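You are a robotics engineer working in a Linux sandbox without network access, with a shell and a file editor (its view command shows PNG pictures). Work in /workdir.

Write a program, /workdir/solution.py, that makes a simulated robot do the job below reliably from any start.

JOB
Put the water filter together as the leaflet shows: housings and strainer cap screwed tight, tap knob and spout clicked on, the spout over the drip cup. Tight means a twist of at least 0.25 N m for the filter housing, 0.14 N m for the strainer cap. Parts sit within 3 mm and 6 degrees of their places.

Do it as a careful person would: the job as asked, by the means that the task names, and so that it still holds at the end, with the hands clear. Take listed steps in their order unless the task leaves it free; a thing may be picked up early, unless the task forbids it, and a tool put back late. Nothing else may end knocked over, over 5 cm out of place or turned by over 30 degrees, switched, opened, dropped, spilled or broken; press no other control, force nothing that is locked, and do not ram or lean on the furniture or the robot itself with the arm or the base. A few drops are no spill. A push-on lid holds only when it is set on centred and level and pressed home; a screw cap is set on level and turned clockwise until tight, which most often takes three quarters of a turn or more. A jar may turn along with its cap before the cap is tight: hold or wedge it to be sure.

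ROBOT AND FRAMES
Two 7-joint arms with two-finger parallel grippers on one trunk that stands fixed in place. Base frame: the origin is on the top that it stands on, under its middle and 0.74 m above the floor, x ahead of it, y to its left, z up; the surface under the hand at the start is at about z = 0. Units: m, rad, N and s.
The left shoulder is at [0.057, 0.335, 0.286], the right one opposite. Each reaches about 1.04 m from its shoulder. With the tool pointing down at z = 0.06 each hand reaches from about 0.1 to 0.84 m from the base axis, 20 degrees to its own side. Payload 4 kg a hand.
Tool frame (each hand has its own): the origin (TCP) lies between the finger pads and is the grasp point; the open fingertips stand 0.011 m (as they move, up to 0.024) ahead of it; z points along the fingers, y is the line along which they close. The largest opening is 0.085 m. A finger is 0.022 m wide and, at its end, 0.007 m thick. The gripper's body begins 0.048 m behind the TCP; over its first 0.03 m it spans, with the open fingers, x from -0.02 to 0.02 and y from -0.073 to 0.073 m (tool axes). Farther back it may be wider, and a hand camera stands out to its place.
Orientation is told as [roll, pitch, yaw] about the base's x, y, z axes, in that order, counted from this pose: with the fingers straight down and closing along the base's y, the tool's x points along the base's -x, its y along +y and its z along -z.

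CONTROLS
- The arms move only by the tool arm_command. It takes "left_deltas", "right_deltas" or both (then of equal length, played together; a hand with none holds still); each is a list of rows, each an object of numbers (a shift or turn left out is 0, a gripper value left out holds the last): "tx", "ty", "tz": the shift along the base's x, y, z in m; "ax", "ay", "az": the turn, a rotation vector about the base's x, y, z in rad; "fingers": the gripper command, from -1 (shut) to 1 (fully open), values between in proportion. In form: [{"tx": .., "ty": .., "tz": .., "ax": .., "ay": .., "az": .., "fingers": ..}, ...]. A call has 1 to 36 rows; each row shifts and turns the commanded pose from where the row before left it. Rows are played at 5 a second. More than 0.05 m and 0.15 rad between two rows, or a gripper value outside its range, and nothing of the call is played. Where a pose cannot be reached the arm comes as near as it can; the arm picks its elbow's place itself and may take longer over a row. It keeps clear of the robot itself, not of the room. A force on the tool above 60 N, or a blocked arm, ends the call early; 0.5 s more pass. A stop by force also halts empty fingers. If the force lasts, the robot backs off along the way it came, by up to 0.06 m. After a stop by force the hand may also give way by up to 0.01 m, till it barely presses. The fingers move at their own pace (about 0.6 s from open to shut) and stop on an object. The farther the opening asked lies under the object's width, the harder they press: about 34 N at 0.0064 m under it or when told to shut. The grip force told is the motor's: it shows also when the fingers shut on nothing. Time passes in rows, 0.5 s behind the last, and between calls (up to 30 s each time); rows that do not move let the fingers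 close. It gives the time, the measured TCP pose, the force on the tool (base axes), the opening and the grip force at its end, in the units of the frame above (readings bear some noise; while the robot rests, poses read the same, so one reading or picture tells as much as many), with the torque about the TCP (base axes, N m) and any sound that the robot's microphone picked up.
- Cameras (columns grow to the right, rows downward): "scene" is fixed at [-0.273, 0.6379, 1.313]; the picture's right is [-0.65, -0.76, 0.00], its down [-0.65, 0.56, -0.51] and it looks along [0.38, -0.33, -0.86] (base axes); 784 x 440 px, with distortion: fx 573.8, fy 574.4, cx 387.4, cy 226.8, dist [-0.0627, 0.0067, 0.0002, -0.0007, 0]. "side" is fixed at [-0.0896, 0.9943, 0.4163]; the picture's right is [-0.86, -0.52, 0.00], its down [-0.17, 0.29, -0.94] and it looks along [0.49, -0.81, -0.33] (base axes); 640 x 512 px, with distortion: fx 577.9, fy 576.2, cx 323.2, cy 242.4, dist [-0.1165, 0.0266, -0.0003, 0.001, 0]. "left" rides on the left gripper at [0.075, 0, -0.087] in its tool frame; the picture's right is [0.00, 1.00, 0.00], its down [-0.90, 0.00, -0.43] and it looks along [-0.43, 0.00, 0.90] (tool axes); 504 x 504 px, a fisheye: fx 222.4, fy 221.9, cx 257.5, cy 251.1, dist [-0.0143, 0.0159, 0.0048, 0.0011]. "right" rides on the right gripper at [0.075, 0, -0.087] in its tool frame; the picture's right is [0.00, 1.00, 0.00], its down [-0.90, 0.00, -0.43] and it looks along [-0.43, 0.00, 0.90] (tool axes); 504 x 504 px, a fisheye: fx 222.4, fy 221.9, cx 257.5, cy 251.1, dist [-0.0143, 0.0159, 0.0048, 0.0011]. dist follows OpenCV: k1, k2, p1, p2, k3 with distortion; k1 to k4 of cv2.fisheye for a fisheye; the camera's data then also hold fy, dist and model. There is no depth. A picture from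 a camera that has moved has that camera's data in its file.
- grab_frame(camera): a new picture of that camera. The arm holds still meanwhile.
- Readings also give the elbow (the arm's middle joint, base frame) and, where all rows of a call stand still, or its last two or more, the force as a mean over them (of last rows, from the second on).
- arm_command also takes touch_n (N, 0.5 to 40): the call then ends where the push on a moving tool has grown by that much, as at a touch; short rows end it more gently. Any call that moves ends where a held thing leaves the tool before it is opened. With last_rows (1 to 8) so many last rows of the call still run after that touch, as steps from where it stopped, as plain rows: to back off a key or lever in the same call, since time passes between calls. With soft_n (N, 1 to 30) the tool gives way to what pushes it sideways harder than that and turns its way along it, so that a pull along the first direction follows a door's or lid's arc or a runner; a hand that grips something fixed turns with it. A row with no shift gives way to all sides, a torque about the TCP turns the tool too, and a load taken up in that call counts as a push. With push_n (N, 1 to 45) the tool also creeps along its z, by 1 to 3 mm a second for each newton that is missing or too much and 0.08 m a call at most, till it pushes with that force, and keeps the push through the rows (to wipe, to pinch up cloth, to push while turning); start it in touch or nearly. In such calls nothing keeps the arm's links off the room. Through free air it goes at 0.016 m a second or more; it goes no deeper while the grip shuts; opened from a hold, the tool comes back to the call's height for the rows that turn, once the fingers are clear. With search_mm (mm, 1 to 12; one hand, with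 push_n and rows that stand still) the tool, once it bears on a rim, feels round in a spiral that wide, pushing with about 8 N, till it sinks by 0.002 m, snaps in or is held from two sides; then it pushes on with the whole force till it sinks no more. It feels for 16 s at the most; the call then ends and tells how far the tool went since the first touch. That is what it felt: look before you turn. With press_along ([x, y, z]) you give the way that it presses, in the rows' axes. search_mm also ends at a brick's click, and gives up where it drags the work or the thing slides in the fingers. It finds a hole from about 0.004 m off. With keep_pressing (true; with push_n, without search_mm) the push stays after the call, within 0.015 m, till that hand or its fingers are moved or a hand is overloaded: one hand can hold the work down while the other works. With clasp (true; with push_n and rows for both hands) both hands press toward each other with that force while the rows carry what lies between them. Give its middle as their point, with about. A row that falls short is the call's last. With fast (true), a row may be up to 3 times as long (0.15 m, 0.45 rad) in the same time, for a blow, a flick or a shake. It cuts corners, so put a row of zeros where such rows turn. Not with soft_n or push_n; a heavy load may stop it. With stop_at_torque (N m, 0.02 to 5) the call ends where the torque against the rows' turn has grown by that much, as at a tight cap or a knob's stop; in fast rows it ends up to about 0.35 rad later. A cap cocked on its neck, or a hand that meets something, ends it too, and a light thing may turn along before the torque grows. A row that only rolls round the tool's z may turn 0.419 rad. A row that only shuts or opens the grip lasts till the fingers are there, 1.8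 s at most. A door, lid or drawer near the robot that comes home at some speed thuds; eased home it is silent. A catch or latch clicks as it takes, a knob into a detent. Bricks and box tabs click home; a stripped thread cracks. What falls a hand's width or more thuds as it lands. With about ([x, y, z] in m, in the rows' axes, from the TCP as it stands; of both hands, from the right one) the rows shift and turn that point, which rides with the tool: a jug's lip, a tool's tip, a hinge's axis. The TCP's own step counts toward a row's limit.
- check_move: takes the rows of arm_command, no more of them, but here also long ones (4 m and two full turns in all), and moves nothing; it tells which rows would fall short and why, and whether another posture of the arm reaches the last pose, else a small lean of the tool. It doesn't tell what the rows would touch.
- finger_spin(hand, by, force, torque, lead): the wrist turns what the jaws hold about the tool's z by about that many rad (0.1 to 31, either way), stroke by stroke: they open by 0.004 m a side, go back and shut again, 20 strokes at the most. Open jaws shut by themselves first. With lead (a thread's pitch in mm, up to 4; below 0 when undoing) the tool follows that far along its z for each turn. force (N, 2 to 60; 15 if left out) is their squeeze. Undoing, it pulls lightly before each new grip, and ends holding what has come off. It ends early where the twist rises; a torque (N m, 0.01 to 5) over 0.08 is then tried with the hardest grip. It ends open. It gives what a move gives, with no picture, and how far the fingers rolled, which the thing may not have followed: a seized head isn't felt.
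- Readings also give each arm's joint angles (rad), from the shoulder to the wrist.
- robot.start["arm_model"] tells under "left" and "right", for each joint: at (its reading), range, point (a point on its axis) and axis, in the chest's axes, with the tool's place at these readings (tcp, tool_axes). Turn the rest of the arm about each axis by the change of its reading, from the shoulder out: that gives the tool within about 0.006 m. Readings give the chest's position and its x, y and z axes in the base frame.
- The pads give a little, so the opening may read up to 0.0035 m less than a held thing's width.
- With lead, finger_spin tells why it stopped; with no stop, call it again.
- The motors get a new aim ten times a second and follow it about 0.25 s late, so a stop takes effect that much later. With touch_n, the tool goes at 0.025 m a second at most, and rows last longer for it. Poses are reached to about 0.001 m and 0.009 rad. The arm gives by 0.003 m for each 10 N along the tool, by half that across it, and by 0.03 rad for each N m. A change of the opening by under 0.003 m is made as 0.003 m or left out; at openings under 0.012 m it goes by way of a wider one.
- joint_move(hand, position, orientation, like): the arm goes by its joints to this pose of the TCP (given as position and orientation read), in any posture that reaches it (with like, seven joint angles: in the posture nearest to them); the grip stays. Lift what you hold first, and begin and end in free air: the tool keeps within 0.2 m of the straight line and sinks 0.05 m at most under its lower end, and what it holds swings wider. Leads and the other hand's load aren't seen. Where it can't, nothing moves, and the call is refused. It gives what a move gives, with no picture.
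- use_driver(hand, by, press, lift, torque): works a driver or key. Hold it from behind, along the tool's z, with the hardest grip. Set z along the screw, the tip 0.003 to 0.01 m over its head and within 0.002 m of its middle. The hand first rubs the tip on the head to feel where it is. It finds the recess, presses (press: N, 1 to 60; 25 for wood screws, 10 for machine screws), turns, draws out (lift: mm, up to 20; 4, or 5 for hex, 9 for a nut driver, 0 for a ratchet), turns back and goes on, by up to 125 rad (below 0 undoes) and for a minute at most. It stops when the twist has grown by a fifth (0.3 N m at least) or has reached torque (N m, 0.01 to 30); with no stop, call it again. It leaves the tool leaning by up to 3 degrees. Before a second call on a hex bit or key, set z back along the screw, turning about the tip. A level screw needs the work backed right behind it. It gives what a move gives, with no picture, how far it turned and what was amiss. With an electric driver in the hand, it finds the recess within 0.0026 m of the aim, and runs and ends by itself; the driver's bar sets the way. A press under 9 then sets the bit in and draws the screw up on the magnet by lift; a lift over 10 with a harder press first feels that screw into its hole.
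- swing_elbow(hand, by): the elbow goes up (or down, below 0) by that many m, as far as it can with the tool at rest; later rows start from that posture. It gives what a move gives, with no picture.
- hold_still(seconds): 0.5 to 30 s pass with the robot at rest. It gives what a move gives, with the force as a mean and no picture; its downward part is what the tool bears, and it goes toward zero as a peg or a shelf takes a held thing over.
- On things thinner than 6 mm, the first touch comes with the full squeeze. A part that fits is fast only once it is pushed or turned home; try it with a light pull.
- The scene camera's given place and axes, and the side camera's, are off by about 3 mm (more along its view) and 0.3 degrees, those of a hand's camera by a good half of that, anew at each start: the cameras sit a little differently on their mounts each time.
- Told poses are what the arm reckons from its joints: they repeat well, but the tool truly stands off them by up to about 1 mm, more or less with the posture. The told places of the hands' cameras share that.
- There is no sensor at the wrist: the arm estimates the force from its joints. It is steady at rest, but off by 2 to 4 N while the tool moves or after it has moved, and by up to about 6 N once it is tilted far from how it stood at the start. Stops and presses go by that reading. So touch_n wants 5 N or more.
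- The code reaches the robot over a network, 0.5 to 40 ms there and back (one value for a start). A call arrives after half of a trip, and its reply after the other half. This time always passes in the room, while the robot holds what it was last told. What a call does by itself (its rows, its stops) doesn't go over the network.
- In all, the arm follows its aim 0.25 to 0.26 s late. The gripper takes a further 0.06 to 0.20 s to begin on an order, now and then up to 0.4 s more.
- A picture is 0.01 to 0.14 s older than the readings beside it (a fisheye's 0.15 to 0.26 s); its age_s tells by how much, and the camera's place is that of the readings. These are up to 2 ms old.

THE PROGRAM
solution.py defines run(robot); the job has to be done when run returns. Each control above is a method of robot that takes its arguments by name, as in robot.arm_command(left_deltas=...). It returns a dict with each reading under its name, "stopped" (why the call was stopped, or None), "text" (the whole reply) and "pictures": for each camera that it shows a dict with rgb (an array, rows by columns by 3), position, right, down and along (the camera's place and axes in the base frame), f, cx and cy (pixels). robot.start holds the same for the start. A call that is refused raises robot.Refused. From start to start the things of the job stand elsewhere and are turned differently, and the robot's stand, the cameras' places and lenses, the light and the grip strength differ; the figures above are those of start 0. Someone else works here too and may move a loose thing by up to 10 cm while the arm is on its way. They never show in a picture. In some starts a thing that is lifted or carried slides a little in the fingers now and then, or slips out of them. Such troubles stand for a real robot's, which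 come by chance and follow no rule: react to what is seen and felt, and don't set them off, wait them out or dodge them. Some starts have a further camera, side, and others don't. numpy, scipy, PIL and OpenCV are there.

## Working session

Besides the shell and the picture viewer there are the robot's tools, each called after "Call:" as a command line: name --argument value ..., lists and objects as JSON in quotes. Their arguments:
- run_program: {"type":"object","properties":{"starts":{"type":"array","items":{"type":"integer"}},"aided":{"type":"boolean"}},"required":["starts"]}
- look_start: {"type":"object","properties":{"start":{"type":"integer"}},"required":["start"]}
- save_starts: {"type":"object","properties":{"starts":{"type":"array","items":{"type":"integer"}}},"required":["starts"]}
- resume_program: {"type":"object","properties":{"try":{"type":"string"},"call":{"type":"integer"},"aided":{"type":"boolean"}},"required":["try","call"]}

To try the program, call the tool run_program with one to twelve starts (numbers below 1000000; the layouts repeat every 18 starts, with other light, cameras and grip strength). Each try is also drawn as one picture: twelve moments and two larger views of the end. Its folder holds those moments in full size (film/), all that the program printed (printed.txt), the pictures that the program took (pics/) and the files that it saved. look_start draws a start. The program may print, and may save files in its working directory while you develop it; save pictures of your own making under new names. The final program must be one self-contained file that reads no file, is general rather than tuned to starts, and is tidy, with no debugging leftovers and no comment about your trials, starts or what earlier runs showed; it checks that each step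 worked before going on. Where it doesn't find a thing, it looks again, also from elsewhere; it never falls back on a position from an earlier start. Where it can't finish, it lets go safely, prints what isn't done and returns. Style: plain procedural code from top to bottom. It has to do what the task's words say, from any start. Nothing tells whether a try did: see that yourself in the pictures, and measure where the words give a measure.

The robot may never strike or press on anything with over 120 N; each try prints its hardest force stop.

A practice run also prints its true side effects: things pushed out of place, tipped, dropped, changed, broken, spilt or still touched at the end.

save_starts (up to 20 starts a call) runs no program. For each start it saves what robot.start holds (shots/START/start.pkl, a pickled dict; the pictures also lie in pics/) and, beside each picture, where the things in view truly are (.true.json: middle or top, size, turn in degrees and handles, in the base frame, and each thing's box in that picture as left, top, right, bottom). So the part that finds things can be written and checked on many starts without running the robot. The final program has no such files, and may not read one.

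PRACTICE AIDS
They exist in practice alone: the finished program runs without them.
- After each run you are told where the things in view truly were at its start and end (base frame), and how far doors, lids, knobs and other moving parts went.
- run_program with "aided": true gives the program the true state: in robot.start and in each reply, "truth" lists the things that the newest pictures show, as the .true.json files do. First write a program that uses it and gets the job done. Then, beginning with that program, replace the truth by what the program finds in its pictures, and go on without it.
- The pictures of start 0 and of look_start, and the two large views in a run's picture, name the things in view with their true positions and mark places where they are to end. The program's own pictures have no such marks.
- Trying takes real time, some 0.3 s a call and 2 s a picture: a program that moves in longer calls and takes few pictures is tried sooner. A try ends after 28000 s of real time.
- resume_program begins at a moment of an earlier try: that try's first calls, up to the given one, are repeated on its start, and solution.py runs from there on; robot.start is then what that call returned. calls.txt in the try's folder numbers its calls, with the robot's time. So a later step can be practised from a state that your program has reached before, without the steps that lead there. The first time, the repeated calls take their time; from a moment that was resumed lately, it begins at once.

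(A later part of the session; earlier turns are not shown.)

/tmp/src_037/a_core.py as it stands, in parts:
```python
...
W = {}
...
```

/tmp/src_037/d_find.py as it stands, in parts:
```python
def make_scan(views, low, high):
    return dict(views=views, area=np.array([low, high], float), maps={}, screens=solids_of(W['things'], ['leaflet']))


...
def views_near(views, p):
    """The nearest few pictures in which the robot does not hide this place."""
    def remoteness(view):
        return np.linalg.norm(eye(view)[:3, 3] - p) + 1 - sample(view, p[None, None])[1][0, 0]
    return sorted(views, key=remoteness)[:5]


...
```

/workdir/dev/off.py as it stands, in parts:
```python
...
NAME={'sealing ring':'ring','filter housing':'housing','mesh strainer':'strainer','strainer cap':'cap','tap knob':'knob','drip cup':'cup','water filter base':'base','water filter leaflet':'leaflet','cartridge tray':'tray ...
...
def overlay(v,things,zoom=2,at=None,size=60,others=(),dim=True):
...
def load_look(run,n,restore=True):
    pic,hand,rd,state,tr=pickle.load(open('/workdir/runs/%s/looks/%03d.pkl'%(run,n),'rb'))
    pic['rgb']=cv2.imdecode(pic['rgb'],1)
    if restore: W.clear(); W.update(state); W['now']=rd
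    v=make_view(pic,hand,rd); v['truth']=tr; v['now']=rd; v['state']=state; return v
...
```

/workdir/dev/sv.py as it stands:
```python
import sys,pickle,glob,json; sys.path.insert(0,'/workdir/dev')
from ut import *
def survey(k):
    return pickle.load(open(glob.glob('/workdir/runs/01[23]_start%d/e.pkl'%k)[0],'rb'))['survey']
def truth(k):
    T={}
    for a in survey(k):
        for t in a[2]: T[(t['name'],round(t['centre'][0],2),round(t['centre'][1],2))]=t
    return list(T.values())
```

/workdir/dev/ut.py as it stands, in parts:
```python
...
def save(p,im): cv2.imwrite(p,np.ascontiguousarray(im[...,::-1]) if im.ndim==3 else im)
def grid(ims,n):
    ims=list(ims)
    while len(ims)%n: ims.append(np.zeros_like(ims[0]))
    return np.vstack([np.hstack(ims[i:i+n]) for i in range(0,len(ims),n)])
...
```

```bash
cd /workdir; cat src/g_plan.py; cat dev/ev.sh dev/lg.sh; cat dev/z_debug.py
```

```text
# ---------------------------------------------------------------- choosing grips

def grips_of(kind):
    """The ways to hold a part: tool poses in its frame, the width between the pads, and how poor each hold is."""
    spec, grips = KINDS[kind], []
    if kind == 'ring':
        for side, roll, pitch, depth in itertools.product((1, -1), np.arange(-3, 4) * .14, (0, .14, -.14), (.003, .0018)):
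            T = backed(pose((0, side * .0238, 0), spin(X, roll) @ spin(Y, pitch) @ DOWN), tip(.006) - depth)
            grips.append((T, .007, 2 * abs(roll) + 4 * abs(pitch) + 1.2 * (depth < .002)))
    else:
        balls = np.vstack([finger_balls(spec['opening']), hand_balls(spec['opening'])])
        tilts = (10, 20, 30, 38, 46, 55, 72, 90) + (108, 126) * (kind == 'spout')
        tilts = np.radians([0, *tilts, *np.negative(tilts)])
        depths = (-.004, .0005, .0035, .006) if spec['opening'] < .04 else (.005, .011)
        for (low, high, across, frames), tilt, depth in itertools.product(spec['holds'], tilts, depths):
            for place in np.arange(high - .003, low + .007, -.005):
                grip = backed(pose(place * Z, spin(Y, tilt) @ DOWN), tip(across) - depth)
                x, _, z = carry(np.linalg.inv(grip), np.outer(np.arange(low + .0005, high, .001), Z)).T
                contact = .001 * ((np.abs(x) < .0105) * np.clip((tip(across) - z) / .003, 0, 1)).sum()
                grips += [(T, across, 2 * max(0, 1 - contact / .018)) for T in frames @ grip
                          if contact > .006 and (gap(carry(T, balls[:, :3]), spec['solids']) > balls[:, 3]).all()]
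        if kind in ('housing', 'cap', 'knob', 'cup'):
            grips += [(FLIP @ T, across, poor) for T, across, poor in grips if -.9 < T[2, 2] < -.1]
    return [np.array(column) for column in zip(*grips)]


def unfitness(kind, grips):
    """How badly each grip serves for fitting the part.

    What clicks on needs a straight push, and the spout only points the right way if the pads lie flat on its bend.
    A long part that the camera sees end on may swing unnoticed.
    """
    if kind == 'spout':
        on_bend = (np.abs(grips[:, 1, 1]) > .9) & (grips[:, 2, 3] > .08)
        return 20 * (1 + grips[:, 2, 2]) + .5 * (grips[:, 0, 0] < 0) + 12 * ~on_bend
    if kind == 'knob':
        return 7 * (1 + grips[:, 2, 2])
    sight = np.arccos(np.abs(unit(carry(grips, [CAMERA])[:, 0])[:, 2]))
    return 8 * np.maximum(0, 1 - sight / .42) * (KINDS[kind]['half'] > .04)


def turns_of(kind, count=36):
    """The turns that leave a part looking the same."""
    turns = pose(R=spin(Z, circle(1 if kind == 'spout' else count)))
    return np.vstack([turns, FLIP @ turns]) if 'either_way' in KINDS[kind] else turns


def over(T):
    """The pose at the height of travel from which the tool comes to T: down first, then along its fingers."""
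    near = backed(T, NEAR)
    return raised(near, np.maximum(0, HIGH - backed(near, -.024)[..., 2, 3]))


def lift_of(kind, T):
    """How far a part at this pose is raised to come to the height of travel."""
    return max(.04, HIGH - bottom(kind, T))


def rate(hand, thing, tools, lift, opening=None, margin=1.):
    """How awkward it is to grip or let go of the part with the tool at each of these poses; inf where it cannot be done.

    margin scales the room that is asked for: plans get all of it, so that they survive small corrections.
    """
    spec, flat = KINDS[thing['kind']], tools.reshape(-1, 4, 4)
    shut = opening or (.006 if thing['kind'] == 'ring' else spec['holds'][0][2])
    opening = opening or spec['opening']
    pads = np.vstack([finger_balls(opening), finger_balls(shut)[:4], finger_balls(shut)[13:17]])
    balls = np.vstack([pads, hand_balls(opening)])
    solids = room(thing) + arm_solids(other(hand), PARK)
    index = np.flatnonzero(flat[:, 2, 2] < -.5)
    T = flat[index]
    path = np.array([T, backed(T, .02), backed(T, NEAR), over(T), raised(T, .3 * lift), raised(T, lift)])
    q, slack = inverse(hand, path)
    good = (slack.min(0) > .04 * margin) & (np.abs(q - q[0])[..., 4:].max((0, 2)) < 1)
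    tight = np.ones((2, len(T)))
    for step in q:
        room_left = clearance(hand, step[good], balls, solids)
        tight[:, good] = np.minimum(tight[:, good], [room_left[:, :len(pads)].min(1), room_left[:, len(pads):].min(1)])
        good &= (tight[0] > .0015 * margin - .0012 * (thing['kind'] == 'ring')) & (tight[1] > .004 * margin)
    cost = .8 * np.arccos(np.clip(-T[:, 2, 2], -1, 1)) + .06 * np.abs(q[0, :, 6])
    for weight, amount, enough in ((1.2, tight[0], .006), (1.5, tight[1], .02),
                                   (1, slack.min(0), .3), (.7, np.abs(q[..., 5]).min(0), .45)):
        cost += weight * np.maximum(0, 1 - amount / enough)
    for failed_hand, failed in W['failed']:
        cost += 2 * ((failed_hand == hand) & (apart(T, failed) < .03) & ((T[:, :3, :3] * failed[:3, :3]).sum((1, 2)) > 2.8))
    costs = np.full(len(flat), np.inf)
    costs[index[good]] = cost[good]
    return costs.reshape(tools.shape[:-2])


def rate_site(hand, thing, T, grips, margin=1.):
    """For each grip, the cost and the tool's pose at the best turn of the part, when it is at T."""
    tools = (T @ turns_of(thing['kind']))[None] @ grips[:, None]
    costs = rate(hand, thing, tools, lift_of(thing['kind'], T), margin=margin)
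    return costs.min(1), tools[np.arange(len(grips)), costs.argmin(1)]


def on_base(seat):
    """A pose on the base, which is taken to stand level."""
    T = W['base']['pose']
    return pose((T @ seat)[:3, 3], spin(Z, np.arctan2(T[1, 0], T[0, 0])) @ seat[:3, :3])


def free_spots(thing, lying, count):
    """Poses in which a part can be put down on its way: on the bare table, or for an upright spout loosely in its socket."""
    spec = KINDS[thing['kind']]
    if thing['kind'] == 'spout' and not lying:
        spots = [on_base(pose(SPOUT_SEAT[:3, 3], spin(Z, yaw))) for yaw in circle(12)]
        others = solids_of([t for t in W['things'] if t is not thing and t is not W['base']])
        return [T for T in spots if gap(core(dict(thing, pose=T)), others).min() > .02]
    (_, right), (front, left) = W['table']
    x, y = np.meshgrid(np.arange(.12, front - .1, .02), np.arange(right + .15, left - .07, .02))
    places = np.stack([x, y, np.full_like(x, .005)], -1).reshape(-1, 3)
    solids = TRUNK + solids_of([t for t in W['things'] if t is not thing])
    reach = np.abs([np.linalg.norm((places - W['arm'][hand]['shoulder'])[:, :2], axis=1) - .46 for hand in HANDS])
    merit = gap(places, solids, .08) - (.2 * np.maximum(0, reach - .18) + .02 * reach).sum(0)
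    stances = [pose(spec['half'] * Z)] if not lying else pose(spec['radius'] * Z, spin(Z, circle(6)) @ spin(Y, np.pi / 2))
    if thing['kind'] == 'spout':
        # One that leans on something may also be let down as it is, to fall flat by itself.
        leaning = pose(R=spin(Z, circle(4)) @ thing['pose'][:3, :3]) if thing['pose'][2, 2] < .9 else []
        stances = [*stances_of('spout')[1][::8], *[raised(T, -bottom('spout', T)) for T in leaning]]
        stances = [shifted(T, T[:3, :3] @ (.02, 0, -.07) * (1, 1, 0)) for T in stances]
    spots = []
    for _ in range(count):
        place = places[merit.argmax()] * (1, 1, 0)
        merit[np.linalg.norm(places - place, axis=1) < .1] = -9
        spots += [shifted(stance, place) for stance in stances]
    return [T for T in spots if gap(core(dict(thing, pose=T)) * (1, 1, 0) + .005 * Z, solids).min() > spec['radius'] + .02]


def can_shift(thing, way, solids):
    """Whether a part can go this way from where it rests without running into anything."""
    room_left = gap(core(thing) + np.linspace(0, 1, 9)[:, None, None] * way, solids).min(1)
    return room_left.min() > min(room_left[0], KINDS[thing['kind']]['radius']) - .004


def plan_move(thing, goal):
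    """The cost, hand, tool pose and width for picking a part up, and the spot to put it down on first, if it needs one."""
    kind = thing['kind']
    grips, widths, poor = grips_of(kind)
    poor = np.array([poor + .25 * (hand != W['hand']) for hand in HANDS])

    def rated(T):
        return [np.array(column) for column in zip(*[rate_site(hand, thing, T, grips) for hand in HANDS])]

    picks, tools = rated(thing['pose'])
    if not np.isfinite(picks.min()) or not can_shift(thing, .12 * Z, screens(thing)):
        return None
    ends = rated(raised(goal, LET_GO.get(kind, 0)))[0] + unfitness(kind, grips)
    spots, first = [None], np.zeros(ends.shape, int)
    for lying in (False, True)[:1 + (kind != 'ring')]:
        if (poor + picks + ends).min() < 3.5 + 2.5 * lying:
            break
        for spot in free_spots(thing, lying, 3 if lying else 5):
            there = rated(spot)[0]
            by_spot = there + min((poor + there + ends).min(), 11 if lying and kind == 'spout' else np.inf) + .5
            first[by_spot < ends], ends = len(spots), np.minimum(ends, by_spot)
            spots.append(spot)
    cost = poor + picks + ends
    best = np.unravel_index(cost.argmin(), cost.shape)
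    if cost[best] == np.inf:
        return None
    return cost[best], HANDS[best[0]], tools[best], widths[best[1]], spots[first[best]]


def nudges(thing):
    """The ways to push or roll a part: the fingertips' start and stroke, how far the part goes, and whether it rolls."""
    spec, T = KINDS[thing['kind']], thing['pose']
    centre, radius, axis = T[:3, 3], spec['radius'], unit(T[:3, 2] * (1, 1, 0))
    ways, behind, low = spin(Z, circle(12)) @ X, radius, bottom(thing['kind'], T) + min(.006, spec['half'])
    if thing['kind'] == 'spout':
        centre = centre + .037 * T[:3, 2]
    elif abs(T[2, 2]) < .7:
        ways, behind = (axis, -axis), spec['half']
        for way, count in itertools.product(np.outer((.7, -.7), radius * np.cross(Z, axis)), (1, 2)):
            yield centre + (radius + .003) * Z - (count - 1) * way, 2 * count * way, count * way, True
    for way, length in itertools.product(ways, (.02, .04)):
        yield np.r_[centre[:2], low] - (behind + .015) * way, (length + .006) * way, length * way, False


def plan_nudge(thing):
    """The hand, its pose, its stroke and whether that rolls the part, to bring it where fingers fit around it; or None."""
    leans = [np.eye(3)] + [turn(lean * axis) for lean in (.3, .55, .8) for axis in spin(Z, circle(12)) @ X]
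    tips = backed(pose(R=np.vstack([lean @ spin(Z, circle(24)) @ DOWN for lean in leans])), tip(0))
    tips = raised(tips, -carry(tips, finger_balls(0)[:, :3])[..., 2].min(1))
    grips, options = grips_of(thing['kind'])[0], []
    for start, stroke, way, rolling in nudges(thing):
        moved, tools = dict(thing, pose=shifted(thing['pose'], way)), shifted(tips, start)
        if within(moved, W['table']) and can_shift(thing, way, room(thing)):
            gripping = min(rate_site(hand, thing, moved['pose'], grips)[0].min() for hand in HANDS)
            for hand in HANDS:
                # A copy is rated at the start, so that the part itself counts as being in the way there.
                cost = np.max([rate(hand, part, shifted(tools, share * stroke), .04, .001)
                               for part, share in ((dict(thing), 0), (thing, .5), (thing, 1))], 0)
                cost += min(gripping, 9) - 20 * gap(core(moved), screens(thing) + TRUNK + walls()).min()
                options.append((cost.min(), hand, tools[cost.argmin()], stroke, rolling))
    cost, *plan = min(options, key=lambda option: option[0], default=[np.inf])
    return plan if np.isfinite(cost) else None


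def plan_twist(thing, grip, opening, strokes, across):
    """The hand, first tool pose and length of stroke for turning clockwise over a part on the base, or None.

    The hand leans only where it cannot reach upright. Its fingers should open along across, unless that is zero.
    """
    for leans in ([0], [.2, -.2], [.4, -.4]):
        options = []
        for hand, lean in itertools.product(HANDS, leans):
            tools = thing['pose'] @ pose(R=spin(Z, -circle(72))) @ raised(grip @ pose(R=spin(Y, lean)), .009 * abs(lean))
            cost = rate(hand, thing, tools, .04, opening) + 10 * np.abs(tools[:, :3, 0] @ across)
            for stroke in strokes:
                worst = np.max([np.roll(cost, -i) for i in range(stroke // 5 + 1)], 0)
                total = worst.min() + 200 / stroke + .5 * (hand != W['hand'])
                options.append((total, hand, tools[worst.argmin()], np.radians(stroke)))
        cost, *plan = min(options, key=lambda option: option[0])
        if np.isfinite(cost):
            return plan
    return None
#!/bin/bash
# ev.sh RUN : notable events
grep -v "advance\|calibrate_hand\|<route (\|LOOK" runs/$1/log.txt | grep "left the\|<pick False\|>put_aside\|>find_again\|>find_base_again\|<plan_nudge\|REFUSED\|<set_down False\|<screw False\|>survey\|<follow_parts [a-z]\|<put False\|<route None\|<find_parts (.*@\|>unhook\|<click_home False\|sits False\|follow_base False\|FORCED\|Traceback" | awk '$1>100' | sed 's/  */ /g; s/arm_c //; s/joint_move REFUSED/REFUSED/' | cut -c1-${W:-150}
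#!/bin/bash
# lg.sh RUN [from] [to] : compact log
grep -v "joint .*Tz [-0-9.]* w [-0-9.]*  $\|<route (\|LOOK" runs/$1/log.txt | awk -v a=${2:-0} -v b=${3:-99999} '/^ *[0-9]+\.[0-9] /{t=$1} t>=a && t<=b' | sed 's/ 1x\[0. 0. 0. 0. 0. 0.\]/ grip/; s/STOP: stopped in row \([0-9]*\) ([a-z]* hand): /STOP\1 /; s/the force on the tool changed.*/touch/; s/the torque grew.*/torque/; s/  */ /g; s/arm_c //' | cut -c1-${W:-190}


# ================================================================ development only
import os, pickle, re, resource, time, traceback
np.set_printoptions(precision=1, suppress=True, linewidth=200)
_START = int(re.search(r'start(\d+)', os.getcwd()).group(1)) if 'start' in os.getcwd() else -1
_LOG = open('log.txt', 'w')
_D = dict(depth=0, truth=[], n=0, looks=[])
_NAME = {'sealing ring': 'ring', 'filter housing': 'housing', 'mesh strainer': 'strainer', 'strainer cap': 'cap', 'tap knob': 'knob',
         'drip cup': 'cup', 'water filter base': 'base', 'water filter leaflet': 'leaflet'}


def _log(*a):
    _LOG.write('%6.1f %s%s\n' % (W['now']['time'], ' ' * _D['depth'], ' '.join(str(x) for x in a)))
    _LOG.flush()


def _centre(thing):
    T = thing['pose']
    if thing['kind'] == 'base':
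        return carry(T, [(0, 0, .029)])[0]
    if thing['kind'] == 'spout':
        return carry(T, [(-.037, 0, .068)])[0]
    return T[:3, 3]


def _err(thing):
    c = _centre(thing)
    same = [t for t in _D['truth'] if _NAME.get(t['name'], t['name']) == thing['kind']]
    tilt = np.degrees(np.arccos(np.clip(abs(thing['pose'][2, 2]), 0, 1)))
    if not same:
        return '%s@%s tilt %.0f' % (thing['kind'][:4], c * 1000, tilt)
    t = min(same, key=lambda t: np.linalg.norm(c - t['centre']))
    s = '%s@%s err %s tilt %.1f/%s' % (thing['kind'][:4], np.round(c * 1000), (c - t['centre']) * 1000, tilt, t['tilt'])
    if thing['kind'] == 'base':
        s += ' yaw %.1f/%s' % (np.degrees(np.arctan2(thing['pose'][1, 0], thing['pose'][0, 0])), t['yaw'])
    return s


def _short(x):
    if isinstance(x, dict) and 'kind' in x:
        return x['kind'][:4]
    if isinstance(x, dict):
        return 'view'
    if isinstance(x, np.ndarray) and x.shape == (4, 4):
        return '<%s %.0fdeg>' % (np.round(x[:3, 3] * 1000, 1), np.degrees(np.arccos(min(1, abs(x[2, 2])))))
    if isinstance(x, (tuple, list)):
        return '(' + ','.join(_short(y) for y in x[:6]) + ')'
    if isinstance(x, (float, np.floating)):
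        return '%.4g' % x
    return str(x)


def _wrap(name, after=None, enter=True):
    inner = globals()[name]

    def outer(*a, **k):
        if enter:
            _log('>' + name, *[_short(x) for x in a])
        _D['depth'] += 1
        t0 = time.process_time()
        try:
            r = inner(*a, **k)
        finally:
            _D['depth'] -= 1
        if name == 'find_parts' and not a[2]:
            return r
        _log('<' + name, _short(r), after(r, *a) if after else '', '[cpu %.1f]' % (time.process_time() - t0) if time.process_time() - t0 > 1 else '')
        return r
    globals()[name] = outer


_call = call


def call(control, **arguments):
    _D['n'] += 1
    if W['now']['time'] > _ONLY.get('limit', 2000):
        raise TimeoutError('sim time limit')
    try:
        r = _call(control, **arguments)
    except Exception as e:
        _log('#%d' % _D['n'], control, 'REFUSED', e)
        raise
    hand = arguments.get('hand') or ('left' if 'left_deltas' in arguments else 'right')
    now = W['now']
    if control != 'hold_still':
        rows = arguments.get(hand + '_deltas', [])
        extra = {k: v for k, v in arguments.items() if k not in ('hand', 'position', 'orientation', 'like', hand + '_deltas')}
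        tot = np.array([sum(row.get(k, 0) for row in rows) for k in ('tx', 'ty', 'tz', 'ax', 'ay', 'az')]) * (1000, 1000, 1000, 57.3, 57.3, 57.3)
        _log('#%d' % _D['n'], control[:5], hand[0], '%dx%s' % (len(rows), tot) if rows else '', extra or '', '->', np.array(now[hand + '_position']) * 1000,
             'F', np.array(now[hand + '_ft_force']), 'Tz %.2f' % now[hand + '_torque'][2], 'w %.1f' % (1000 * width(hand)),
             'STOP: ' + str(now['stopped']) if now['stopped'] else '', 'HEARD ' + str(now['heard']) if 'heard' in now else '')
    return r


def look(hand):
    call('hold_still', seconds=.5)
    reply = W['robot'].grab_frame(camera=hand)
    _D['n'] += 1
    _D['truth'] = reply.get('truth', [])
    picture = reply['pictures'][hand]
    view = make_view(picture, hand, W['now'])
    view['n'] = len(_D['looks'])
    _log('#%d' % _D['n'], 'LOOK', view['n'], hand[0])
    _D['looks'].append(0)
    state = {k: v for k, v in W.items() if k not in ('robot', 'now')}
    os.makedirs('looks', exist_ok=True)
    pickle.dump((dict(picture, rgb=cv2.imencode('.png', picture['rgb'], [cv2.IMWRITE_PNG_COMPRESSION, 1])[1]), hand,
                 {k: v for k, v in W['now'].items() if k not in ('truth', 'pictures', 'text')}, state, _D['truth']),
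                open('looks/%03d.pkl' % view['n'], 'wb'))
    return view


_fit = fit


def fit(*a, **k):
    _D['match'] = _fit(*a, **k)
    return _D['match']


def _things(r, *a):
    return '\n' + '\n'.join('          %s m%.2f' % (_err(t), t.get('match', 0)) for t in W['things'] if t['kind'] not in ('rails', 'ghost')) + '\n table %s' % (W['table'].ravel() * 1000)


_wrap('survey', _things)
_wrap('follow_base', lambda r, *a: _err(W['base']) + ' m%.2f' % _D['match'], False)
_wrap('follow_parts', lambda r, view, t: _err(t) + ' m%.2f' % t.get('match', 0), False)
_wrap('follow_load', lambda r, t, *a: _err(t) + ' m%.2f' % _D['match'], False)
_wrap('sits', lambda r, t, *a: _err(t) + ' m%.2f' % _D['match'], False)
_wrap('calibrate_hand', lambda r, h: '%s %s %s' % (h in W['calibrated'], W['mount'][h][:3, 3] * 1000, turn_between(np.eye(3), W['mount'][h][:3, :3]) * 1000))
_wrap('high_side', lambda r, t, *a: _err(t), False)
_wrap('plan_move', None, False)
_wrap('route', None, False)
_wrap('plan_nudge', None, False)
_wrap('find_parts', lambda r, *a: ' | '.join(_err(t) + ' m%.2f' % t.get('match', 0) for t in r), False)
_wrap('screw', lambda r, t: 'turns %s' % t.get('turns'))
for _name in ('advance', 'finish', 'nudge', 'pick', 'put', 'put_aside', 'set_down', 'find_again', 'find_base_again', 'unhook', 'check_seats', 'height_of_top', 'click_home', 'let_go', 'look_from_side'):
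    _wrap(_name)

_RNG = np.random.default_rng(_START + _ONLY.get('seed', 0))
_D['drops'], _D['when'] = {}, None


def _drop(moment):
    thing = load(W['hand'])
    if thing and _D['when'] == moment:
        _D['when'] = None
        _log('FORCED DROP', moment, thing['kind'])
        play(W['hand'], fingers(KINDS[thing['kind']]['opening'] + .01))
        play(W['hand'], [{}] * 2 + fingers(0))


_pick, _swing, _look = pick, swing, look


def pick(thing, hand, T, across):
    kind, fake = thing['kind'], np.eye(4)
    _D['inject'] = spin(Z, _RNG.uniform(0, 7)) @ X * _ONLY.get('inject', 0) * (kind == 'ring')
    if _ONLY.get('slide', {}).get(kind, 0) > _D.get('slid', 0):
        pads = pose((0, 0, .015))
        s, a = _RNG.uniform(.004, .014), _RNG.uniform(-.17, .17)
        fake = pads @ pose((0, 0, -s), spin(Y, a)) @ np.linalg.inv(pads)
        _log('FAKE SLIDE %.1f mm %.1f deg' % (1000 * s, np.degrees(a)))
    if kind == 'spout' and _ONLY.get('twist'):
        a = _ONLY['twist'] * (1 if _START % 2 else -1)
        fake = np.linalg.inv(T) @ thing['pose'] @ pose(R=spin(Z, a)) @ np.linalg.inv(thing['pose']) @ T
        _log('FAKE TWIST %.1f deg' % np.degrees(a))
    r = _pick(thing, hand, T @ fake, across)
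    if r and not np.allclose(fake, np.eye(4)):
        _D['slid'] = _D.get('slid', 0) + 1
        thing['true grip'] = thing['held']
        thing['held'] = thing['gripped'] = fake @ thing['held']
    _D[kind] = _D.get(kind, 0) + bool(r)
    due = _D[kind] > (_START % 3 if kind in ('ring', 'housing') else 0) and ('cartridge' not in kind or ('sed', 'car', 'min')[_START % 3] == kind[:3])
    if r and due and _D['drops'].get(kind, 0) < _ONLY.get('drop', {}).get(kind, 0):
        _D['drops'][kind] = _D['drops'].get(kind, 0) + 1
        _D['when'] = _RNG.choice(['lift', 'swing', 'swing', 'swing', 'look'])
        _drop('lift')
    return r


_aim = aim


def aim(thing, goal, near):
    return shifted(_aim(thing, goal, near), _D.get('inject', 0))


def swing(hand, goal, *a):
    if load(hand) and _D['when'] == 'swing' and hand == W['hand']:
        _D['when'] = None
        _swing(hand, joints(hand) + _RNG.uniform(.3, .8) * (goal - joints(hand)))
        _D['when'] = 'swing'
        _drop('swing')
        return False
    return _swing(hand, goal, *a)


def look(hand):
    _drop('look')
    return _look(hand)


if _ONLY.get('ghost'):
    KINDS['ghost'] = dict(solids=[*[post(*s, DECK, .147, .027) for s in SOCKETS], post(*NECK, DECK, .073, .018), post(*TAP, DECK, .061, .016),
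                                  post(*CUP_RING, DECK, .06, .024)])
    _assemble = assemble

    def assemble():
        W['things'].append(dict(kind='ghost', seat=np.eye(4), fast=True, pose=W['base']['pose'], step=-1))
        _assemble()


_run = run


def run(robot):
    if _START in _ONLY or 'steps' in _ONLY:
        _left = steps_left
        globals()['steps_left'] = lambda: [step for step in _left() if step in _ONLY.get(_START, _ONLY.get('steps'))]
    try:
        _run(robot)
    except TimeoutError:
        print('debug time limit')
    except Exception:
        _log(traceback.format_exc())
        print(traceback.format_exc()[-600:])
    print('sim %.0f s, cpu %.0f s, %d MB, %d calls' % (W['now']['time'], time.process_time(), resource.getrusage(resource.RUSAGE_SELF).ru_maxrss / 1024, _D['n']))
```

```bash
cd /workdir; for k in 109 111 105 104; do echo "== $k"; W=170 dev/ev.sh 037_start$k | grep -n "" | tail -n +1 | awk 'NR<=400' | grep -v "follow_base False" | tail -32 | cut -d: -f2- ; done
```

```text
== 109
 243.4 FORCED DROP swing ring
 246.1 <put False 
 246.1 >put_aside ring left
 268.7 >survey (view,view,view)
 332.9 <find_parts (ring) ring@[332. 17. 39.] err [-0.6 0.9 -1.3] tilt 0.0/3 m0.82 [cpu 2.4]
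 407.0 #200 joint r -> [342.1 230.4 227.6] F [ 2.3 -2.2 0.6] Tz 0.22 w 0.0 STOP: stopped (right hand): the held thing left the tool; the commanded pose is now the measure
 407.0 <put False 
 407.0 >put_aside ring right
 429.3 >survey (view,view,view)
 499.3 <find_parts (ring) ring@[407. 265. 13.] err [ 1.9 0.9 -0.5] tilt 24.5/24 m0.76 
 559.7 #285 l 7x[ -0.3 0.3 121. -0. 0.1 0. ] -> [313. 388.1 196.7] F [ 1. -0.9 2.2] Tz 0.03 w 22.1 STOP: stopped in row 5 (left hand): the held thing left the tool; the c
 559.7 <put False 
 559.7 >put_aside sedi left
 584.5 >survey (view,view,view)
 655.4 <find_parts (sedi) sedi@[309. 385. 52.] err [-0.4 0.5 -0.5] tilt 0.0/0 m0.72 [cpu 1.8]
 727.8 FORCED DROP look carbon cartridge
 731.5 <put False 
 731.5 >put_aside carb right
 755.6 >survey (view,view,view)
 826.9 <find_parts (carb) carb@[387. 107. 83.] err [ 1.9 0.7 -0.6] tilt 0.0/0 m0.73 [cpu 2.8]
1079.1 FORCED DROP look housing
1083.1 <put False 
1083.1 >put_aside hous left
1105.5 >survey (view,view,view)
1175.4 <sits False ring@[384. 107. 39.] err [ 0. 0.5 -0.3] tilt 0.0/0 m0.13 
1175.4 <sits False carb@[384. 107. 84.] err [ 0. 0.4 -0.3] tilt 0.0/0 m0.01 
1175.4 <find_parts (hous) hous@[384. 107. 103.] err [-0.2 0.2 -0.1] tilt 0.0/0 m0.75 [cpu 4.1]
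1245.5 >survey
1386.0 >survey
1526.2 >survey
== 111
 151.4 FORCED DROP swing ring
 153.8 <put False 
 153.8 >put_aside ring right
 173.9 >survey (view,view,view)
 242.7 <find_parts (ring) ring@[258. 140. 10.] err [ 0.6 -1.1 -0.5] tilt 9.5/9 m0.86 [cpu 1.3]
 433.2 FORCED DROP look sediment cartridge
 437.0 <put False 
 437.0 >put_aside sedi right
 461.0 >survey (view,view,view)
 523.9 <find_parts (sedi) sedi@[371. -28. 83.] err [ 0.6 -0.9 -0.6] tilt 0.0/0 m0.76 [cpu 2.9]
 531.3 <sits False sedi@[371. -28. 84.] err [ 1.3 -1.1 -0.4] tilt 0.0/0 m0.29 
 531.3 >find_again sedi
 553.8 <find_parts (sedi) sedi@[371. -27. 83.] err [ 1.2 -0.2 -0.6] tilt 0.0/0 m0.74 [cpu 1.1]
 658.3 FORCED DROP swing housing
 660.9 <put False 
 660.9 >put_aside hous left
 680.5 >survey (view,view,view)
 743.5 <find_parts (hous) hous@[444. 389. 27.] err [ 1. -0.9 0.2] tilt 90.0/90 m0.79 [cpu 2.7]
1243.6 FORCED DROP lift strainer
1246.3 <put False 
1246.3 >put_aside stra left
1270.2 >survey (view,view,view)
1334.8 <find_parts (stra) stra@[400. 187. 20.] err [ 0.2 -0.1 0. ] tilt 0.0/0 m0.68 [cpu 8.5]
1424.4 FORCED DROP look cap
1428.6 <put False 
1428.6 >put_aside cap right
1448.8 >survey (view,view,view)
1511.7 <sits False stra@[288. -33. 52.] err [ 0.6 -0.6 -0.1] tilt 0.0/0 m0.26 
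1511.7 <find_parts (cap) cap@[287. -33. 64.] err [ 0.3 -1.6 -0.2] tilt 0.0/0 m0.73 [cpu 2.5]
1597.7 >survey
1765.1 >survey
1934.4 >survey
== 105
 154.7 FORCED DROP swing ring
 157.3 <put False 
 157.3 >put_aside ring right
 177.9 >survey (view,view,view)
 247.1 <find_parts (ring) ring@[200. 91. 9.] err [-1.2 0.1 -1.2] tilt 16.0/16 m0.88 [cpu 1.3]
 299.2 >unhook ring [-0.2 -1. -0. ]
 376.0 <route None 
 475.2 FORCED DROP look sediment cartridge
 478.7 <put False 
 478.7 >put_aside sedi left
 502.7 >survey (view,view,view)
 566.2 <find_parts (sedi) sedi@[265. -33. 83.] err [ 0.3 -0.3 -0.6] tilt 0.0/0 m0.78 [cpu 2.8]
 663.4 FORCED DROP lift housing
 666.2 <put False 
 666.2 >put_aside hous left
 690.2 >survey (view,view,view)
 760.5 <find_parts (hous) hous@[451. 125. 57.] err [-0. 0.1 -0.1] tilt 0.0/0 m0.84 [cpu 2.7]
1222.3 FORCED DROP lift strainer
1224.8 <put False 
1224.8 >put_aside stra left
1243.0 >survey (view,view,view)
1386.9 <find_parts (stra) stra@[ 725. -426. 8.] err [ 191.5 -492.4 -3.8] tilt 90.0/90 m0.38 [cpu 8.6]
1386.9 <plan_nudge (right,<[ 707.3 -426.4 41.4] 46deg>,[-0. -0. 0.],True) 
1434.4 >find_again stra
1457.0 >survey (view,view,view)
1599.0 >survey
1766.2 >survey
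1933.8 >survey
== 104
 287.5 FORCED DROP swing ring
 289.7 <put False 
 289.7 >put_aside ring right
 312.1 >survey (view,view,view)
 382.0 <find_parts (ring) ring@[195. 83. 11.] err [ 0.7 -0.8 0.1] tilt 9.0/9 m0.87 [cpu 1.3]
 382.0 <find_parts (hous) hous@[535. 135. 28.] err [ 1. -0.5 0.9] tilt 89.7/90 m0.59 [cpu 2.1]
 560.5 FORCED DROP swing mineral cartridge
 563.4 <put False 
 563.4 >put_aside mine left
 587.2 >survey (view,view,view)
 653.1 <find_parts (hous) hous@[329. 144. 31.] err [ 1.2 -0.4 0.1] tilt 89.8/90 m0.77 [cpu 2.4]
 720.4 >survey
 857.3 >survey
 929.5 <find_parts (hous) hous@[535. 135. 28.] err [ 1.1 -0.4 1.1] tilt 89.8/90 m0.59 [cpu 1.7]
 999.7 >survey
1071.3 <find_parts (hous) hous@[535. 135. 28.] err [ 1. -0.5 1. ] tilt 89.6/90 m0.60 [cpu 1.6]
1140.1 >survey
1212.1 <find_parts (hous) hous@[535. 135. 28.] err [ 1.2 -0.5 0.8] tilt 89.7/90 m0.63 [cpu 1.8]
```

```bash
cd /workdir; cat dev/off.py; ls dev
```

```text
import sys,pickle,time; sys.path.insert(0,'/workdir/dev')
from sv import survey as load_survey, truth, save, grid
import glob
for f in sorted(glob.glob('/workdir/src/[a-y]_*.py')): exec(compile(open(f).read(),f,'exec'))
NAME={'sealing ring':'ring','filter housing':'housing','mesh strainer':'strainer','strainer cap':'cap','tap knob':'knob','drip cup':'cup','water filter base':'base','water filter leaflet':'leaflet','cartridge tray':'tray','spout tray':'tray'}
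def true_pose(t):
    kind=NAME.get(t['name'],t['name']); c=np.array(t['centre']); y=np.radians(t['yaw'])
    if kind=='base': T=pose((*c[:2],0),spin(Z,y))
    elif kind=='tray': T=pose((*c[:2],0),spin(Z,y+np.pi/2))
    elif kind=='leaflet': T=pose((*c[:2],0),spin(Z,y+np.pi/2))@pose((-.0965,0,0))
    elif kind=='spout': T=pose((*c[:2],.004),spin(Z,y+np.pi/2))@pose((.040,0,0),spin(Y,-.035))
    elif t['tilt']>60: T=pose(c,spin(Z,y)@spin(Y,np.pi/2))
    else: T=pose(c)
    return dict(kind=kind,pose=T)
def setup(k):
    W.clear(); load_arms(pickle.load(open('/workdir/shots/%d/start.pkl'%k,'rb'))); W['mount']={h:np.eye(4) for h in HANDS}
def views_of(k):
    return [make_view(p,HANDS[i//6],r) for i,(p,r,_) in enumerate(load_survey(k))]
def rgb_of(v,dim=True):
    im=v['image'][...,:3].astype(float); m=1-v['image'][...,3:]/255
    if dim: im=im*(1-.5*m)+m*np.array([60,0,60])
    return np.clip(im,0,255).astype(np.uint8)
def overlay(v,things,zoom=2,at=None,size=60,others=(),dim=True):
    im=rgb_of(v,dim); o=np.zeros(2)
    if at is not None:
        c=project(v,np.array(at,float)); o=np.round(c)-size; im=cv2.warpAffine(im,np.array([[1,0,-o[0]],[0,1,-o[1]]],float),(2*size,2*size))
    im=cv2.resize(im,None,fx=zoom,fy=zoom,interpolation=cv2.INTER_CUBIC)
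    for t in things:
        P,out,px,off,cl=edges(t,v,2,others)
        for uv,c in zip((project(v,P)-o+.5)*zoom-.5,cl):
            cv2.circle(im,(int(uv[0]*16),int(uv[1]*16)),16,(255,255,0) if c>.4 else (255,0,255),-1,16,4)
    return im

def load_look(run,n,restore=True):
    pic,hand,rd,state,tr=pickle.load(open('/workdir/runs/%s/looks/%03d.pkl'%(run,n),'rb'))
    pic['rgb']=cv2.imdecode(pic['rgb'],1)
    if restore: W.clear(); W.update(state); W['now']=rd
    v=make_view(pic,hand,rd); v['truth']=tr; v['now']=rd; v['state']=state; return v
def n_looks(run): return len(glob.glob('/workdir/runs/%s/looks/*.pkl'%run))
a.png
all.txt
b.png
ba.py
ba2.py
basefit.pkl
build.sh
c.png
clean_035.py
crop.py
drops.py
e1.py
e10.py
e11.py
e12.py
e13.py
e2.py
e3.py
e4.py
e5.py
e6.py
e7.py
e8.py
e9.py
ed.py
ev.sh
kin.py
lay.py
leaf.png
leaf.py
lg.sh
lib0.py
lib1.py
m1.py
m2.py
mk.sh
off.py
ov.py
rep.py
s1.py
scene0.png
scene1.png
scene2.png
sheet.py
sp.py
spout_cases.pkl
sv.py
t1.py
t10.py
t11.py
t12.py
t13.py
t14.py
t15.py
t1b.py
t2.py
t20.py
t21.py
t22.py
t23.py
t24.py
t25.py
t26.py
t27.py
t28.py
t29.py
t3.py
t30.py
t31.py
t32.py
t33.py
t34.py
t35.py
t36.py
t37.py
t38.py
t39.py
t4.py
t40.py
t41.py
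t42.py
t43.py
t44.py
t45.py
t46.py
t47.py
t48.py
t49.py
t5.py
t50.py
t51.py
t52.py
t53.py
t54.py
t55.py
t56.py
t57.py
t58.py
t59.py
t6.py
t60.py
t61.py
t62.py
t63.py
t64.py
t65.py
t66.py
t67.py
t68.py
t69.py
t7.py
t70.py
t71.py
t72.py
t73.py
t74.py
t75.py
t76.py
t77.py
t78.py
t79.py
t8.py
t80.py
t81.py
t82.py
t83.py
t84.py
t85.py
t86.py
t87.py
t88.py
t9.py
trk.py
trk2.py
ut.py
v.py
white.pkl
x_drop.py
x_refuse.py
x_swivel.py
z_debug.py
```

```bash
cd /workdir; cat dev/t81.py | head -50; for k in 104 105 107 108; do echo "== $k"; grep -n "table \[" runs/037_start$k/log.txt | tail -1;  grep "LOOK" runs/037_start$k/log.txt | tail -1; done; for k in 107 108; do echo "== $k"; W=170 dev/ev.sh 037_start$k | tail -14; done
```

```text
# replay the spout search on the looks of one survey: RUN t0 t1
__name__='x'; exec(open('/workdir/dev/off.py').read())
np.set_printoptions(precision=1,suppress=True,linewidth=200)
KINDS['ghost']=dict(solids=[])
def looks_between(run,t0,t1):
    return [int(l.split()[3]) for l in open('/workdir/runs/%s/log.txt'%run) if ' LOOK ' in l and t0<=float(l.split()[0])<=t1]
def case(run,t0,t1):
    ns=looks_between(run,t0,t1); V=[load_look(run,n) for n in ns]; forget(things_of('spout')); W['gone']=[]
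    tr=[t for v in V for t in v['truth'] if t['name']=='spout'][-1]
    return V,tr,make_scan(V,W['table'][0]+.025,W['table'][1]-.025)
if len(sys.argv)>1 and sys.argv[0].endswith('t81.py'):
    ims=[]
    for a in sys.argv[1:]:
        run,t0,t1=a.split(':'); V,tr,scan=case(run,float(t0),float(t1)); c=np.array(tr['centre']); print(a,len(V),tr,W['table'].ravel()*1000)
        for r,poses in enumerate(guesses_for('spout',scan,10)):
            d=[np.linalg.norm(carry(T,[(-.037,0,.068)])[0]-c) for T in poses]
            for k in np.argsort(d)[:2]:
                if d[k]>.04: continue
                th=dict(kind='spout',pose=poses[k]); vs=views_near(V,middle(th)); oth=screens()+TRUNK; settle(th,vs,oth); m=th['match']; try_askew(th,vs,oth)
                print(' round',r,'rank',k,'d %.0f'%(1000*d[k]),'m %.2f -> %.2f'%(m,th['match']),'err',(carry(th['pose'],[(-.037,0,.068)])[0]-c)*1000,within(th,scan['area']),has_room(th))
        for v in views_near(V,c)[:3]: ims.append(overlay(v,[],2,at=c,size=70))
        m=ridges(top_view(scan,.006,.0025)); i,j=((c[:2]-scan['area'][0])/.0025).astype(int); m=np.pad(m,50)[i:i+100,j:j+100]
        ims.append(cv2.resize(np.dstack([np.uint8(m*500)]*3),(280,280)))
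    save('/workdir/dev/a.png',grid(ims,4))
== 104
1097: table [-145. -865.  670.  430.] [cpu 21.9]
1281.6  #643 LOOK 174 l
== 105
1659: table [ -95. -810.  720.  480.] [cpu 58.6]
2107.1  #1012 LOOK 231 r
== 107
778: table [-145. -865.  670.  430.] [cpu 14.0]
 943.4  #483 LOOK 139 l
== 108
786: table [ -90. -615.  715.  675.] [cpu 15.1]
 996.5  #495 LOOK 144 r
== 107
 258.4 FORCED DROP swing ring
 260.7 <put False 
 260.7 >put_aside ring left
 283.5 >survey (view,view,view)
 410.5 >survey
 544.5 >survey
 677.5 >survey
 811.0 >survey
== 108
 165.0 FORCED DROP swing ring
 167.2 <put False 
 167.2 >put_aside ring right
 188.9 >survey (view,view,view)
 461.2 >survey
 593.0 >survey
 728.2 >survey
 862.4 >survey
```

```bash
cd /workdir; cat > dev/t89.py <<'E'
__name__='x'; exec(open('/workdir/dev/off.py').read())
np.set_printoptions(precision=1,suppress=True,linewidth=200)
def looks_between(run,t0,t1):
    return [int(l.split()[3]) for l in open('/workdir/runs/%s/log.txt'%run) if ' LOOK ' in l and t0<=float(l.split()[0])<=t1]
def case(run,t0,t1,name,near):
    ns=looks_between(run,t0,t1); V=[load_look(run,n) for n in ns]; W['gone']=[]
    tr=min([t for v in V for t in v['truth'] if NAME.get(t['name'],t['name'])==name],key=lambda t:np.linalg.norm(np.array(t['centre'][:2])-near))
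    return V,tr,make_scan(V,W['table'][0]+.025,W['table'][1]-.025)
CASES=[('037_start105',1224,1320,'strainer',(.533,.066)),('037_start107',260,350,'ring',(.238,-.285)),('037_start108',167,260,'ring',(.438,-.075))]
if sys.argv[0].endswith('t89.py'):
    ims=[]
    for a in CASES:
        V,tr,scan=case(*a); c=np.array(tr['centre']); print(a,len(V),tr)
        for v in views_near(V,c)[:4]: ims.append(overlay(v,[],3,at=c,size=46))
    save('/workdir/dev/a.png',grid(ims,4))
E
python dev/t89.py
```

```text
('037_start105', 1224, 1320, 'strainer', (0.533, 0.066)) 15 {'name': 'mesh strainer', 'centre': [0.533, 0.066, 0.012], 'size': [0.017, 0.017, 0.032], 'yaw': -169.0, 'tilt': 90, 'foot_top_z': [0.001, 0.022]}
('037_start107', 260, 350, 'ring', (0.238, -0.285)) 15 {'name': 'sealing ring', 'centre': [0.238, -0.285, 0.051], 'size': [0.055, 0.055, 0.005], 'yaw': -123.0, 'tilt': 17, 'foot_top_z': [0.038, 0.065]}
('037_start108', 167, 260, 'ring', (0.438, -0.075)) 15 {'name': 'sealing ring', 'centre': [0.438, -0.075, 0.026], 'size': [0.055, 0.055, 0.005], 'yaw': 80.0, 'tilt': 63, 'foot_top_z': [-0.002, 0.053]}
```

View /workdir/dev/a.png

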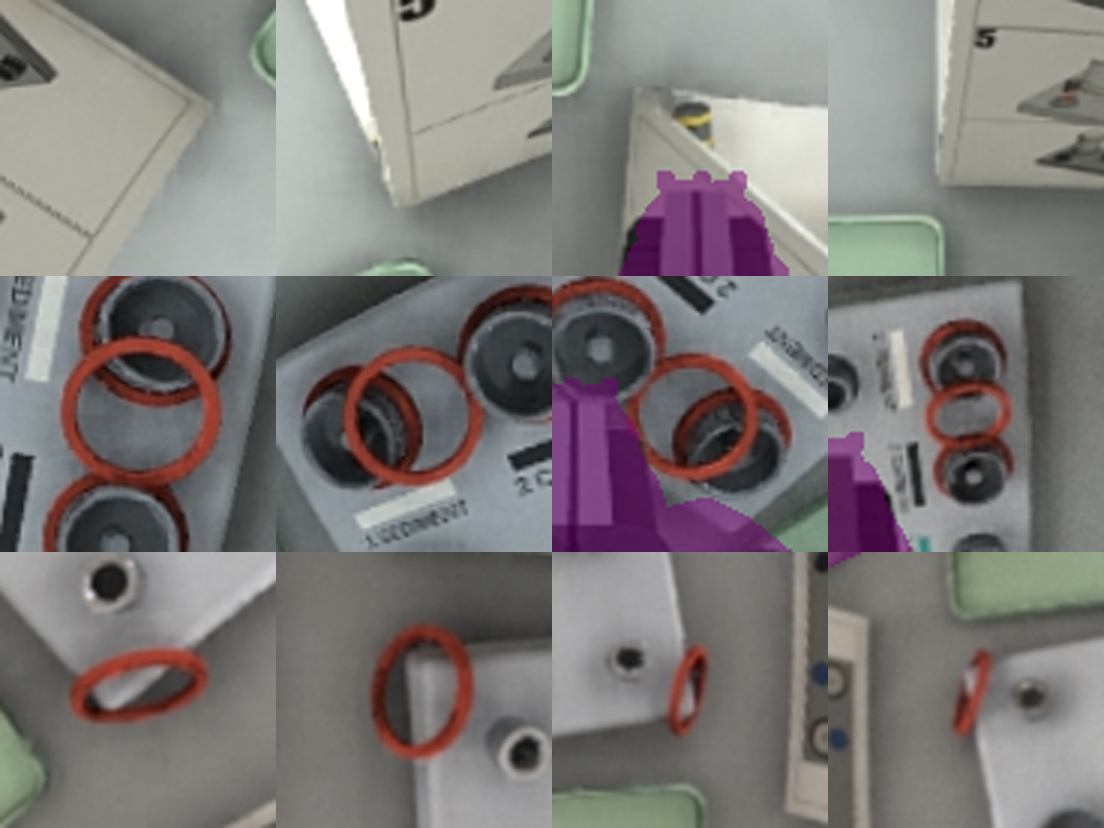

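```bash
cd /workdir; sed -n 150,290p src/c_vision.py
```

```text
    centre, axes = frame[:3, 3], np.kron(np.eye(2), frame[:3, :3])
    stiffness = axes @ np.diag(1 / np.square(spread)) @ axes.T
    moved = np.zeros(6)
    for reach in reaches:
        terms = [normal_equations(thing, view, reach, others, centre) for view in views]
        step = np.linalg.solve(stiffness + sum(t[0] for t in terms), sum(t[1] for t in terms) - stiffness @ moved)
        thing['pose'] = pose(centre + step[:3], turn(step[3:])) @ shifted(thing['pose'], -centre)
        centre, moved = centre + step[:3], moved + step
    return match(thing, views, others)


def match(thing, views, others=()):
    """The share of the thing's outline that the pictures bear out; what is hardly seen gets little."""
    found = seen = 0
    for view in views:
        _, _, pixel, offset, clarity = edges(thing, view, 2, others)
        weight = np.minimum(1, .0015 / pixel) ** 2
        found += (weight * clarity * np.exp(-(offset / 1.8) ** 2)).sum()
        seen += weight.sum()
    return found / (seen + 6)


def in_sight(thing, view, others):
    """The share of the thing's outline that this picture could show."""
    return len(edges(thing, view, 2, others)[0]) / (len(silhouette(thing['kind'], thing['pose'], eye(view)[:3, 3])[0]) + 1)


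def right_way_round(thing, views, others):
    """Above 0 if the pictures show the part's hollow end, which is dark in its middle, at the end where it should be."""
    spec, T, total = KINDS[thing['kind']], thing['pose'], 0
    mouth, hole, least = spec['mouth']
    radii = np.array([.4 * hole, .6 * hole + .4 * spec['radius']])
    for view, end in itertools.product(views, (1, -1)):
        face = carry(T, radii[:, None, None] * (spin(Z, circle(12)) @ X) + end * spec['half'] * Z)
        camera = eye(view)[:3, 3]
        colours, clear = sample(view, face)
        shown = (clear.min(0) > .99) & unhidden(face[1], camera, others)
        if end * T[:3, 2] @ unit(camera - face[0, 0]) > (.7 if thing['kind'] == 'housing' else .35) and shown.sum() > 6:
            inner, outer = np.median(colours[:, shown, 2], axis=1)
            total += end * mouth * np.clip(np.log(outer / inner) / least - 1, -1, 1)
    return total


def calibrate(thing, spread, views, others):
    """Finds how the hand cameras sit on their mounts, from views of one thing from many sides."""
    stiffness = np.diag(1 / np.square(np.r_[spread, np.tile((.001, .001, .002, .002, .002, .002), 2)]))
    moved = np.zeros(18)
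    for hand, at in zip(HANDS, (6, 12)):
        moved[at:at + 6] = np.r_[W['mount'][hand][:3, 3], turn_between(np.eye(3), W['mount'][hand][:3, :3])]
    for reach in (4, 3, 2, 2, 2):
        A, b = stiffness.copy(), -stiffness @ moved
        centre = thing['pose'][:3, 3]
        for view in views:
            H, g = normal_equations(thing, view, reach, others, centre)
            R, lever = eye(view)[:3, :3], centre - eye(view)[:3, 3]
            J, at = np.eye(6, 18), 6 + 6 * HANDS.index(view['hand'])
            J[:, at:at + 6] = -np.block([[R, np.cross(R.T, lever).T], [np.zeros((3, 3)), R]])
            A, b = A + J.T @ H @ J, b + J.T @ g
        step = np.linalg.solve(A, b)
        moved += step
        thing['pose'] = pose(centre + step[:3], turn(step[3:6]) @ thing['pose'][:3, :3])
        for hand in {view['hand'] for view in views}:
            at = 6 + 6 * HANDS.index(hand)
            W['mount'][hand] = pose(moved[at:at + 3], turn(moved[at + 3:at + 6]))


# ---------------------------------------------------------------- finding things

# How far a thing may be off, along and about x, y and z, as it stands, lies or leans on something.
STANDING = (.02, .02, .0002, .0005, .0005, .3)
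LYING = (.02, .02, .001, .015, .015, .3)
ASKEW = (.02, .02, .005, .15, .15, .3)


def top_view(scan, height, cell):
    """The scanned area as seen from straight above, sharp for what lies at this height."""
    key = round(height / .006), cell
    if key not in scan['maps']:
        low, high = scan['area']
        cells = np.ceil((high - low) / cell / 6).astype(int)
        x, y = np.meshgrid(*[low[i] + (np.arange(cells[i]) * 6 + 2.5) * cell for i in (0, 1)], indexing='ij')
        points = np.stack([x, y, np.full_like(x, key[0] * .006)], -1)
        size = tuple(6 * cells[::-1])
        total, weights = 0, 1e-9
        for view in scan['views']:
            camera = eye(view)[:3, 3]
            sight = points[:, :, None] + np.linspace(.04, .7, 8)[:, None] * (camera - points)[:, :, None]
            weight = (gap(sight, scan['screens'], .002) > 0).all(-1) * unit(camera - points)[..., 2] ** 5
            where = cv2.resize(project(view, points).astype(np.float32), size)
            flat, clear = pixels(view, where)
            weight = cv2.resize(weight.astype(np.float32), size) * clear * cv2.blur(clear, (9, 9)) ** 4
            if weight.max() > 0:
                usual = np.median(flat[::4, ::4][weight[::4, ::4] >= .2 * weight[::4, ::4].max()], 0)
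                total, weights = total + np.log(flat / usual) * weight[..., None], weights + weight[..., None]
        scan['maps'][key] = cv2.GaussianBlur(total / weights, (0, 0), .6)
    return scan['maps'][key]


def ridges(flat):
    """How much each place stands out as a thin streak, as a chrome tube does on any ground."""
    disc = cv2.getStructuringElement(cv2.MORPH_ELLIPSE, (7, 7))
    streaks = [cv2.morphologyEx(flat @ np.float32(colour), cv2.MORPH_TOPHAT, disc) for colour in (PALE, (2, -4, 2))]
    return np.minimum(np.maximum(*streaks), .5)


def candidates(kind, stances, scan, cell, count, taken=()):
    """The most likely poses of a thing in the scanned area; stances are its poses at x = y = 0."""
    shape = np.array(top_view(scan, 0, cell).shape[:2])
    best, which, levels = np.full(shape, -9, np.float32), np.zeros(shape, int), {}
    border = int(.36 / cell)
    places = np.dstack([*(scan['area'][0][:, None, None] + cell * np.indices(shape)), np.zeros(shape)])
    known = solids_of(W['things'], (*SEARCH_ORDER, 'leaflet')) + TRUNK
    unknown = np.minimum(*[gap(places + height * Z, known, .01) for height in (.013, .05)]) > .006
    for n, stance in enumerate(stances):
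        points, out, colours = silhouette(kind, stance, np.array([.001, .002, 50]))
        chosen = np.linspace(0, len(points) - 1, min(len(points), 60)).astype(int)
        total = np.zeros(shape, np.float32)
        for point, way, colour in zip(points[chosen], out[chosen], colours[chosen]):
            key = round(point[2] / .006), tuple(colour)
            if key not in levels:
                flat = top_view(scan, point[2], cell)
                level = ridges(flat) * unknown if kind == 'spout' else flat @ colour.astype(np.float32)
                levels[key] = np.pad(level, border, 'edge')
            (a, b), (c, d) = [border + np.round(point[:2] / cell + by * way[:2]).astype(int) for by in (-.8, 1.6)]
            drop = levels[key][a:a + shape[0], b:b + shape[1]] - levels[key][c:c + shape[0], d:d + shape[1]]
            total += np.clip(drop, -.3, .8, out=drop)
        total /= len(chosen) + 1
        which[total > best] = n
        best = np.maximum(best, total)
    best[gap(places + stances[0][:3, 3] + .003 * Z, taken, .006) < .005] = -9
    found = []
    for _ in range(count):
        i, j = np.unravel_index(best.argmax(), shape)
        if best[i, j] > .08:
            found.append(shifted(stances[which[i, j]], places[i, j]))
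        cv2.circle(best, (int(j), int(i)), 8, -9, -1)
    return found
```

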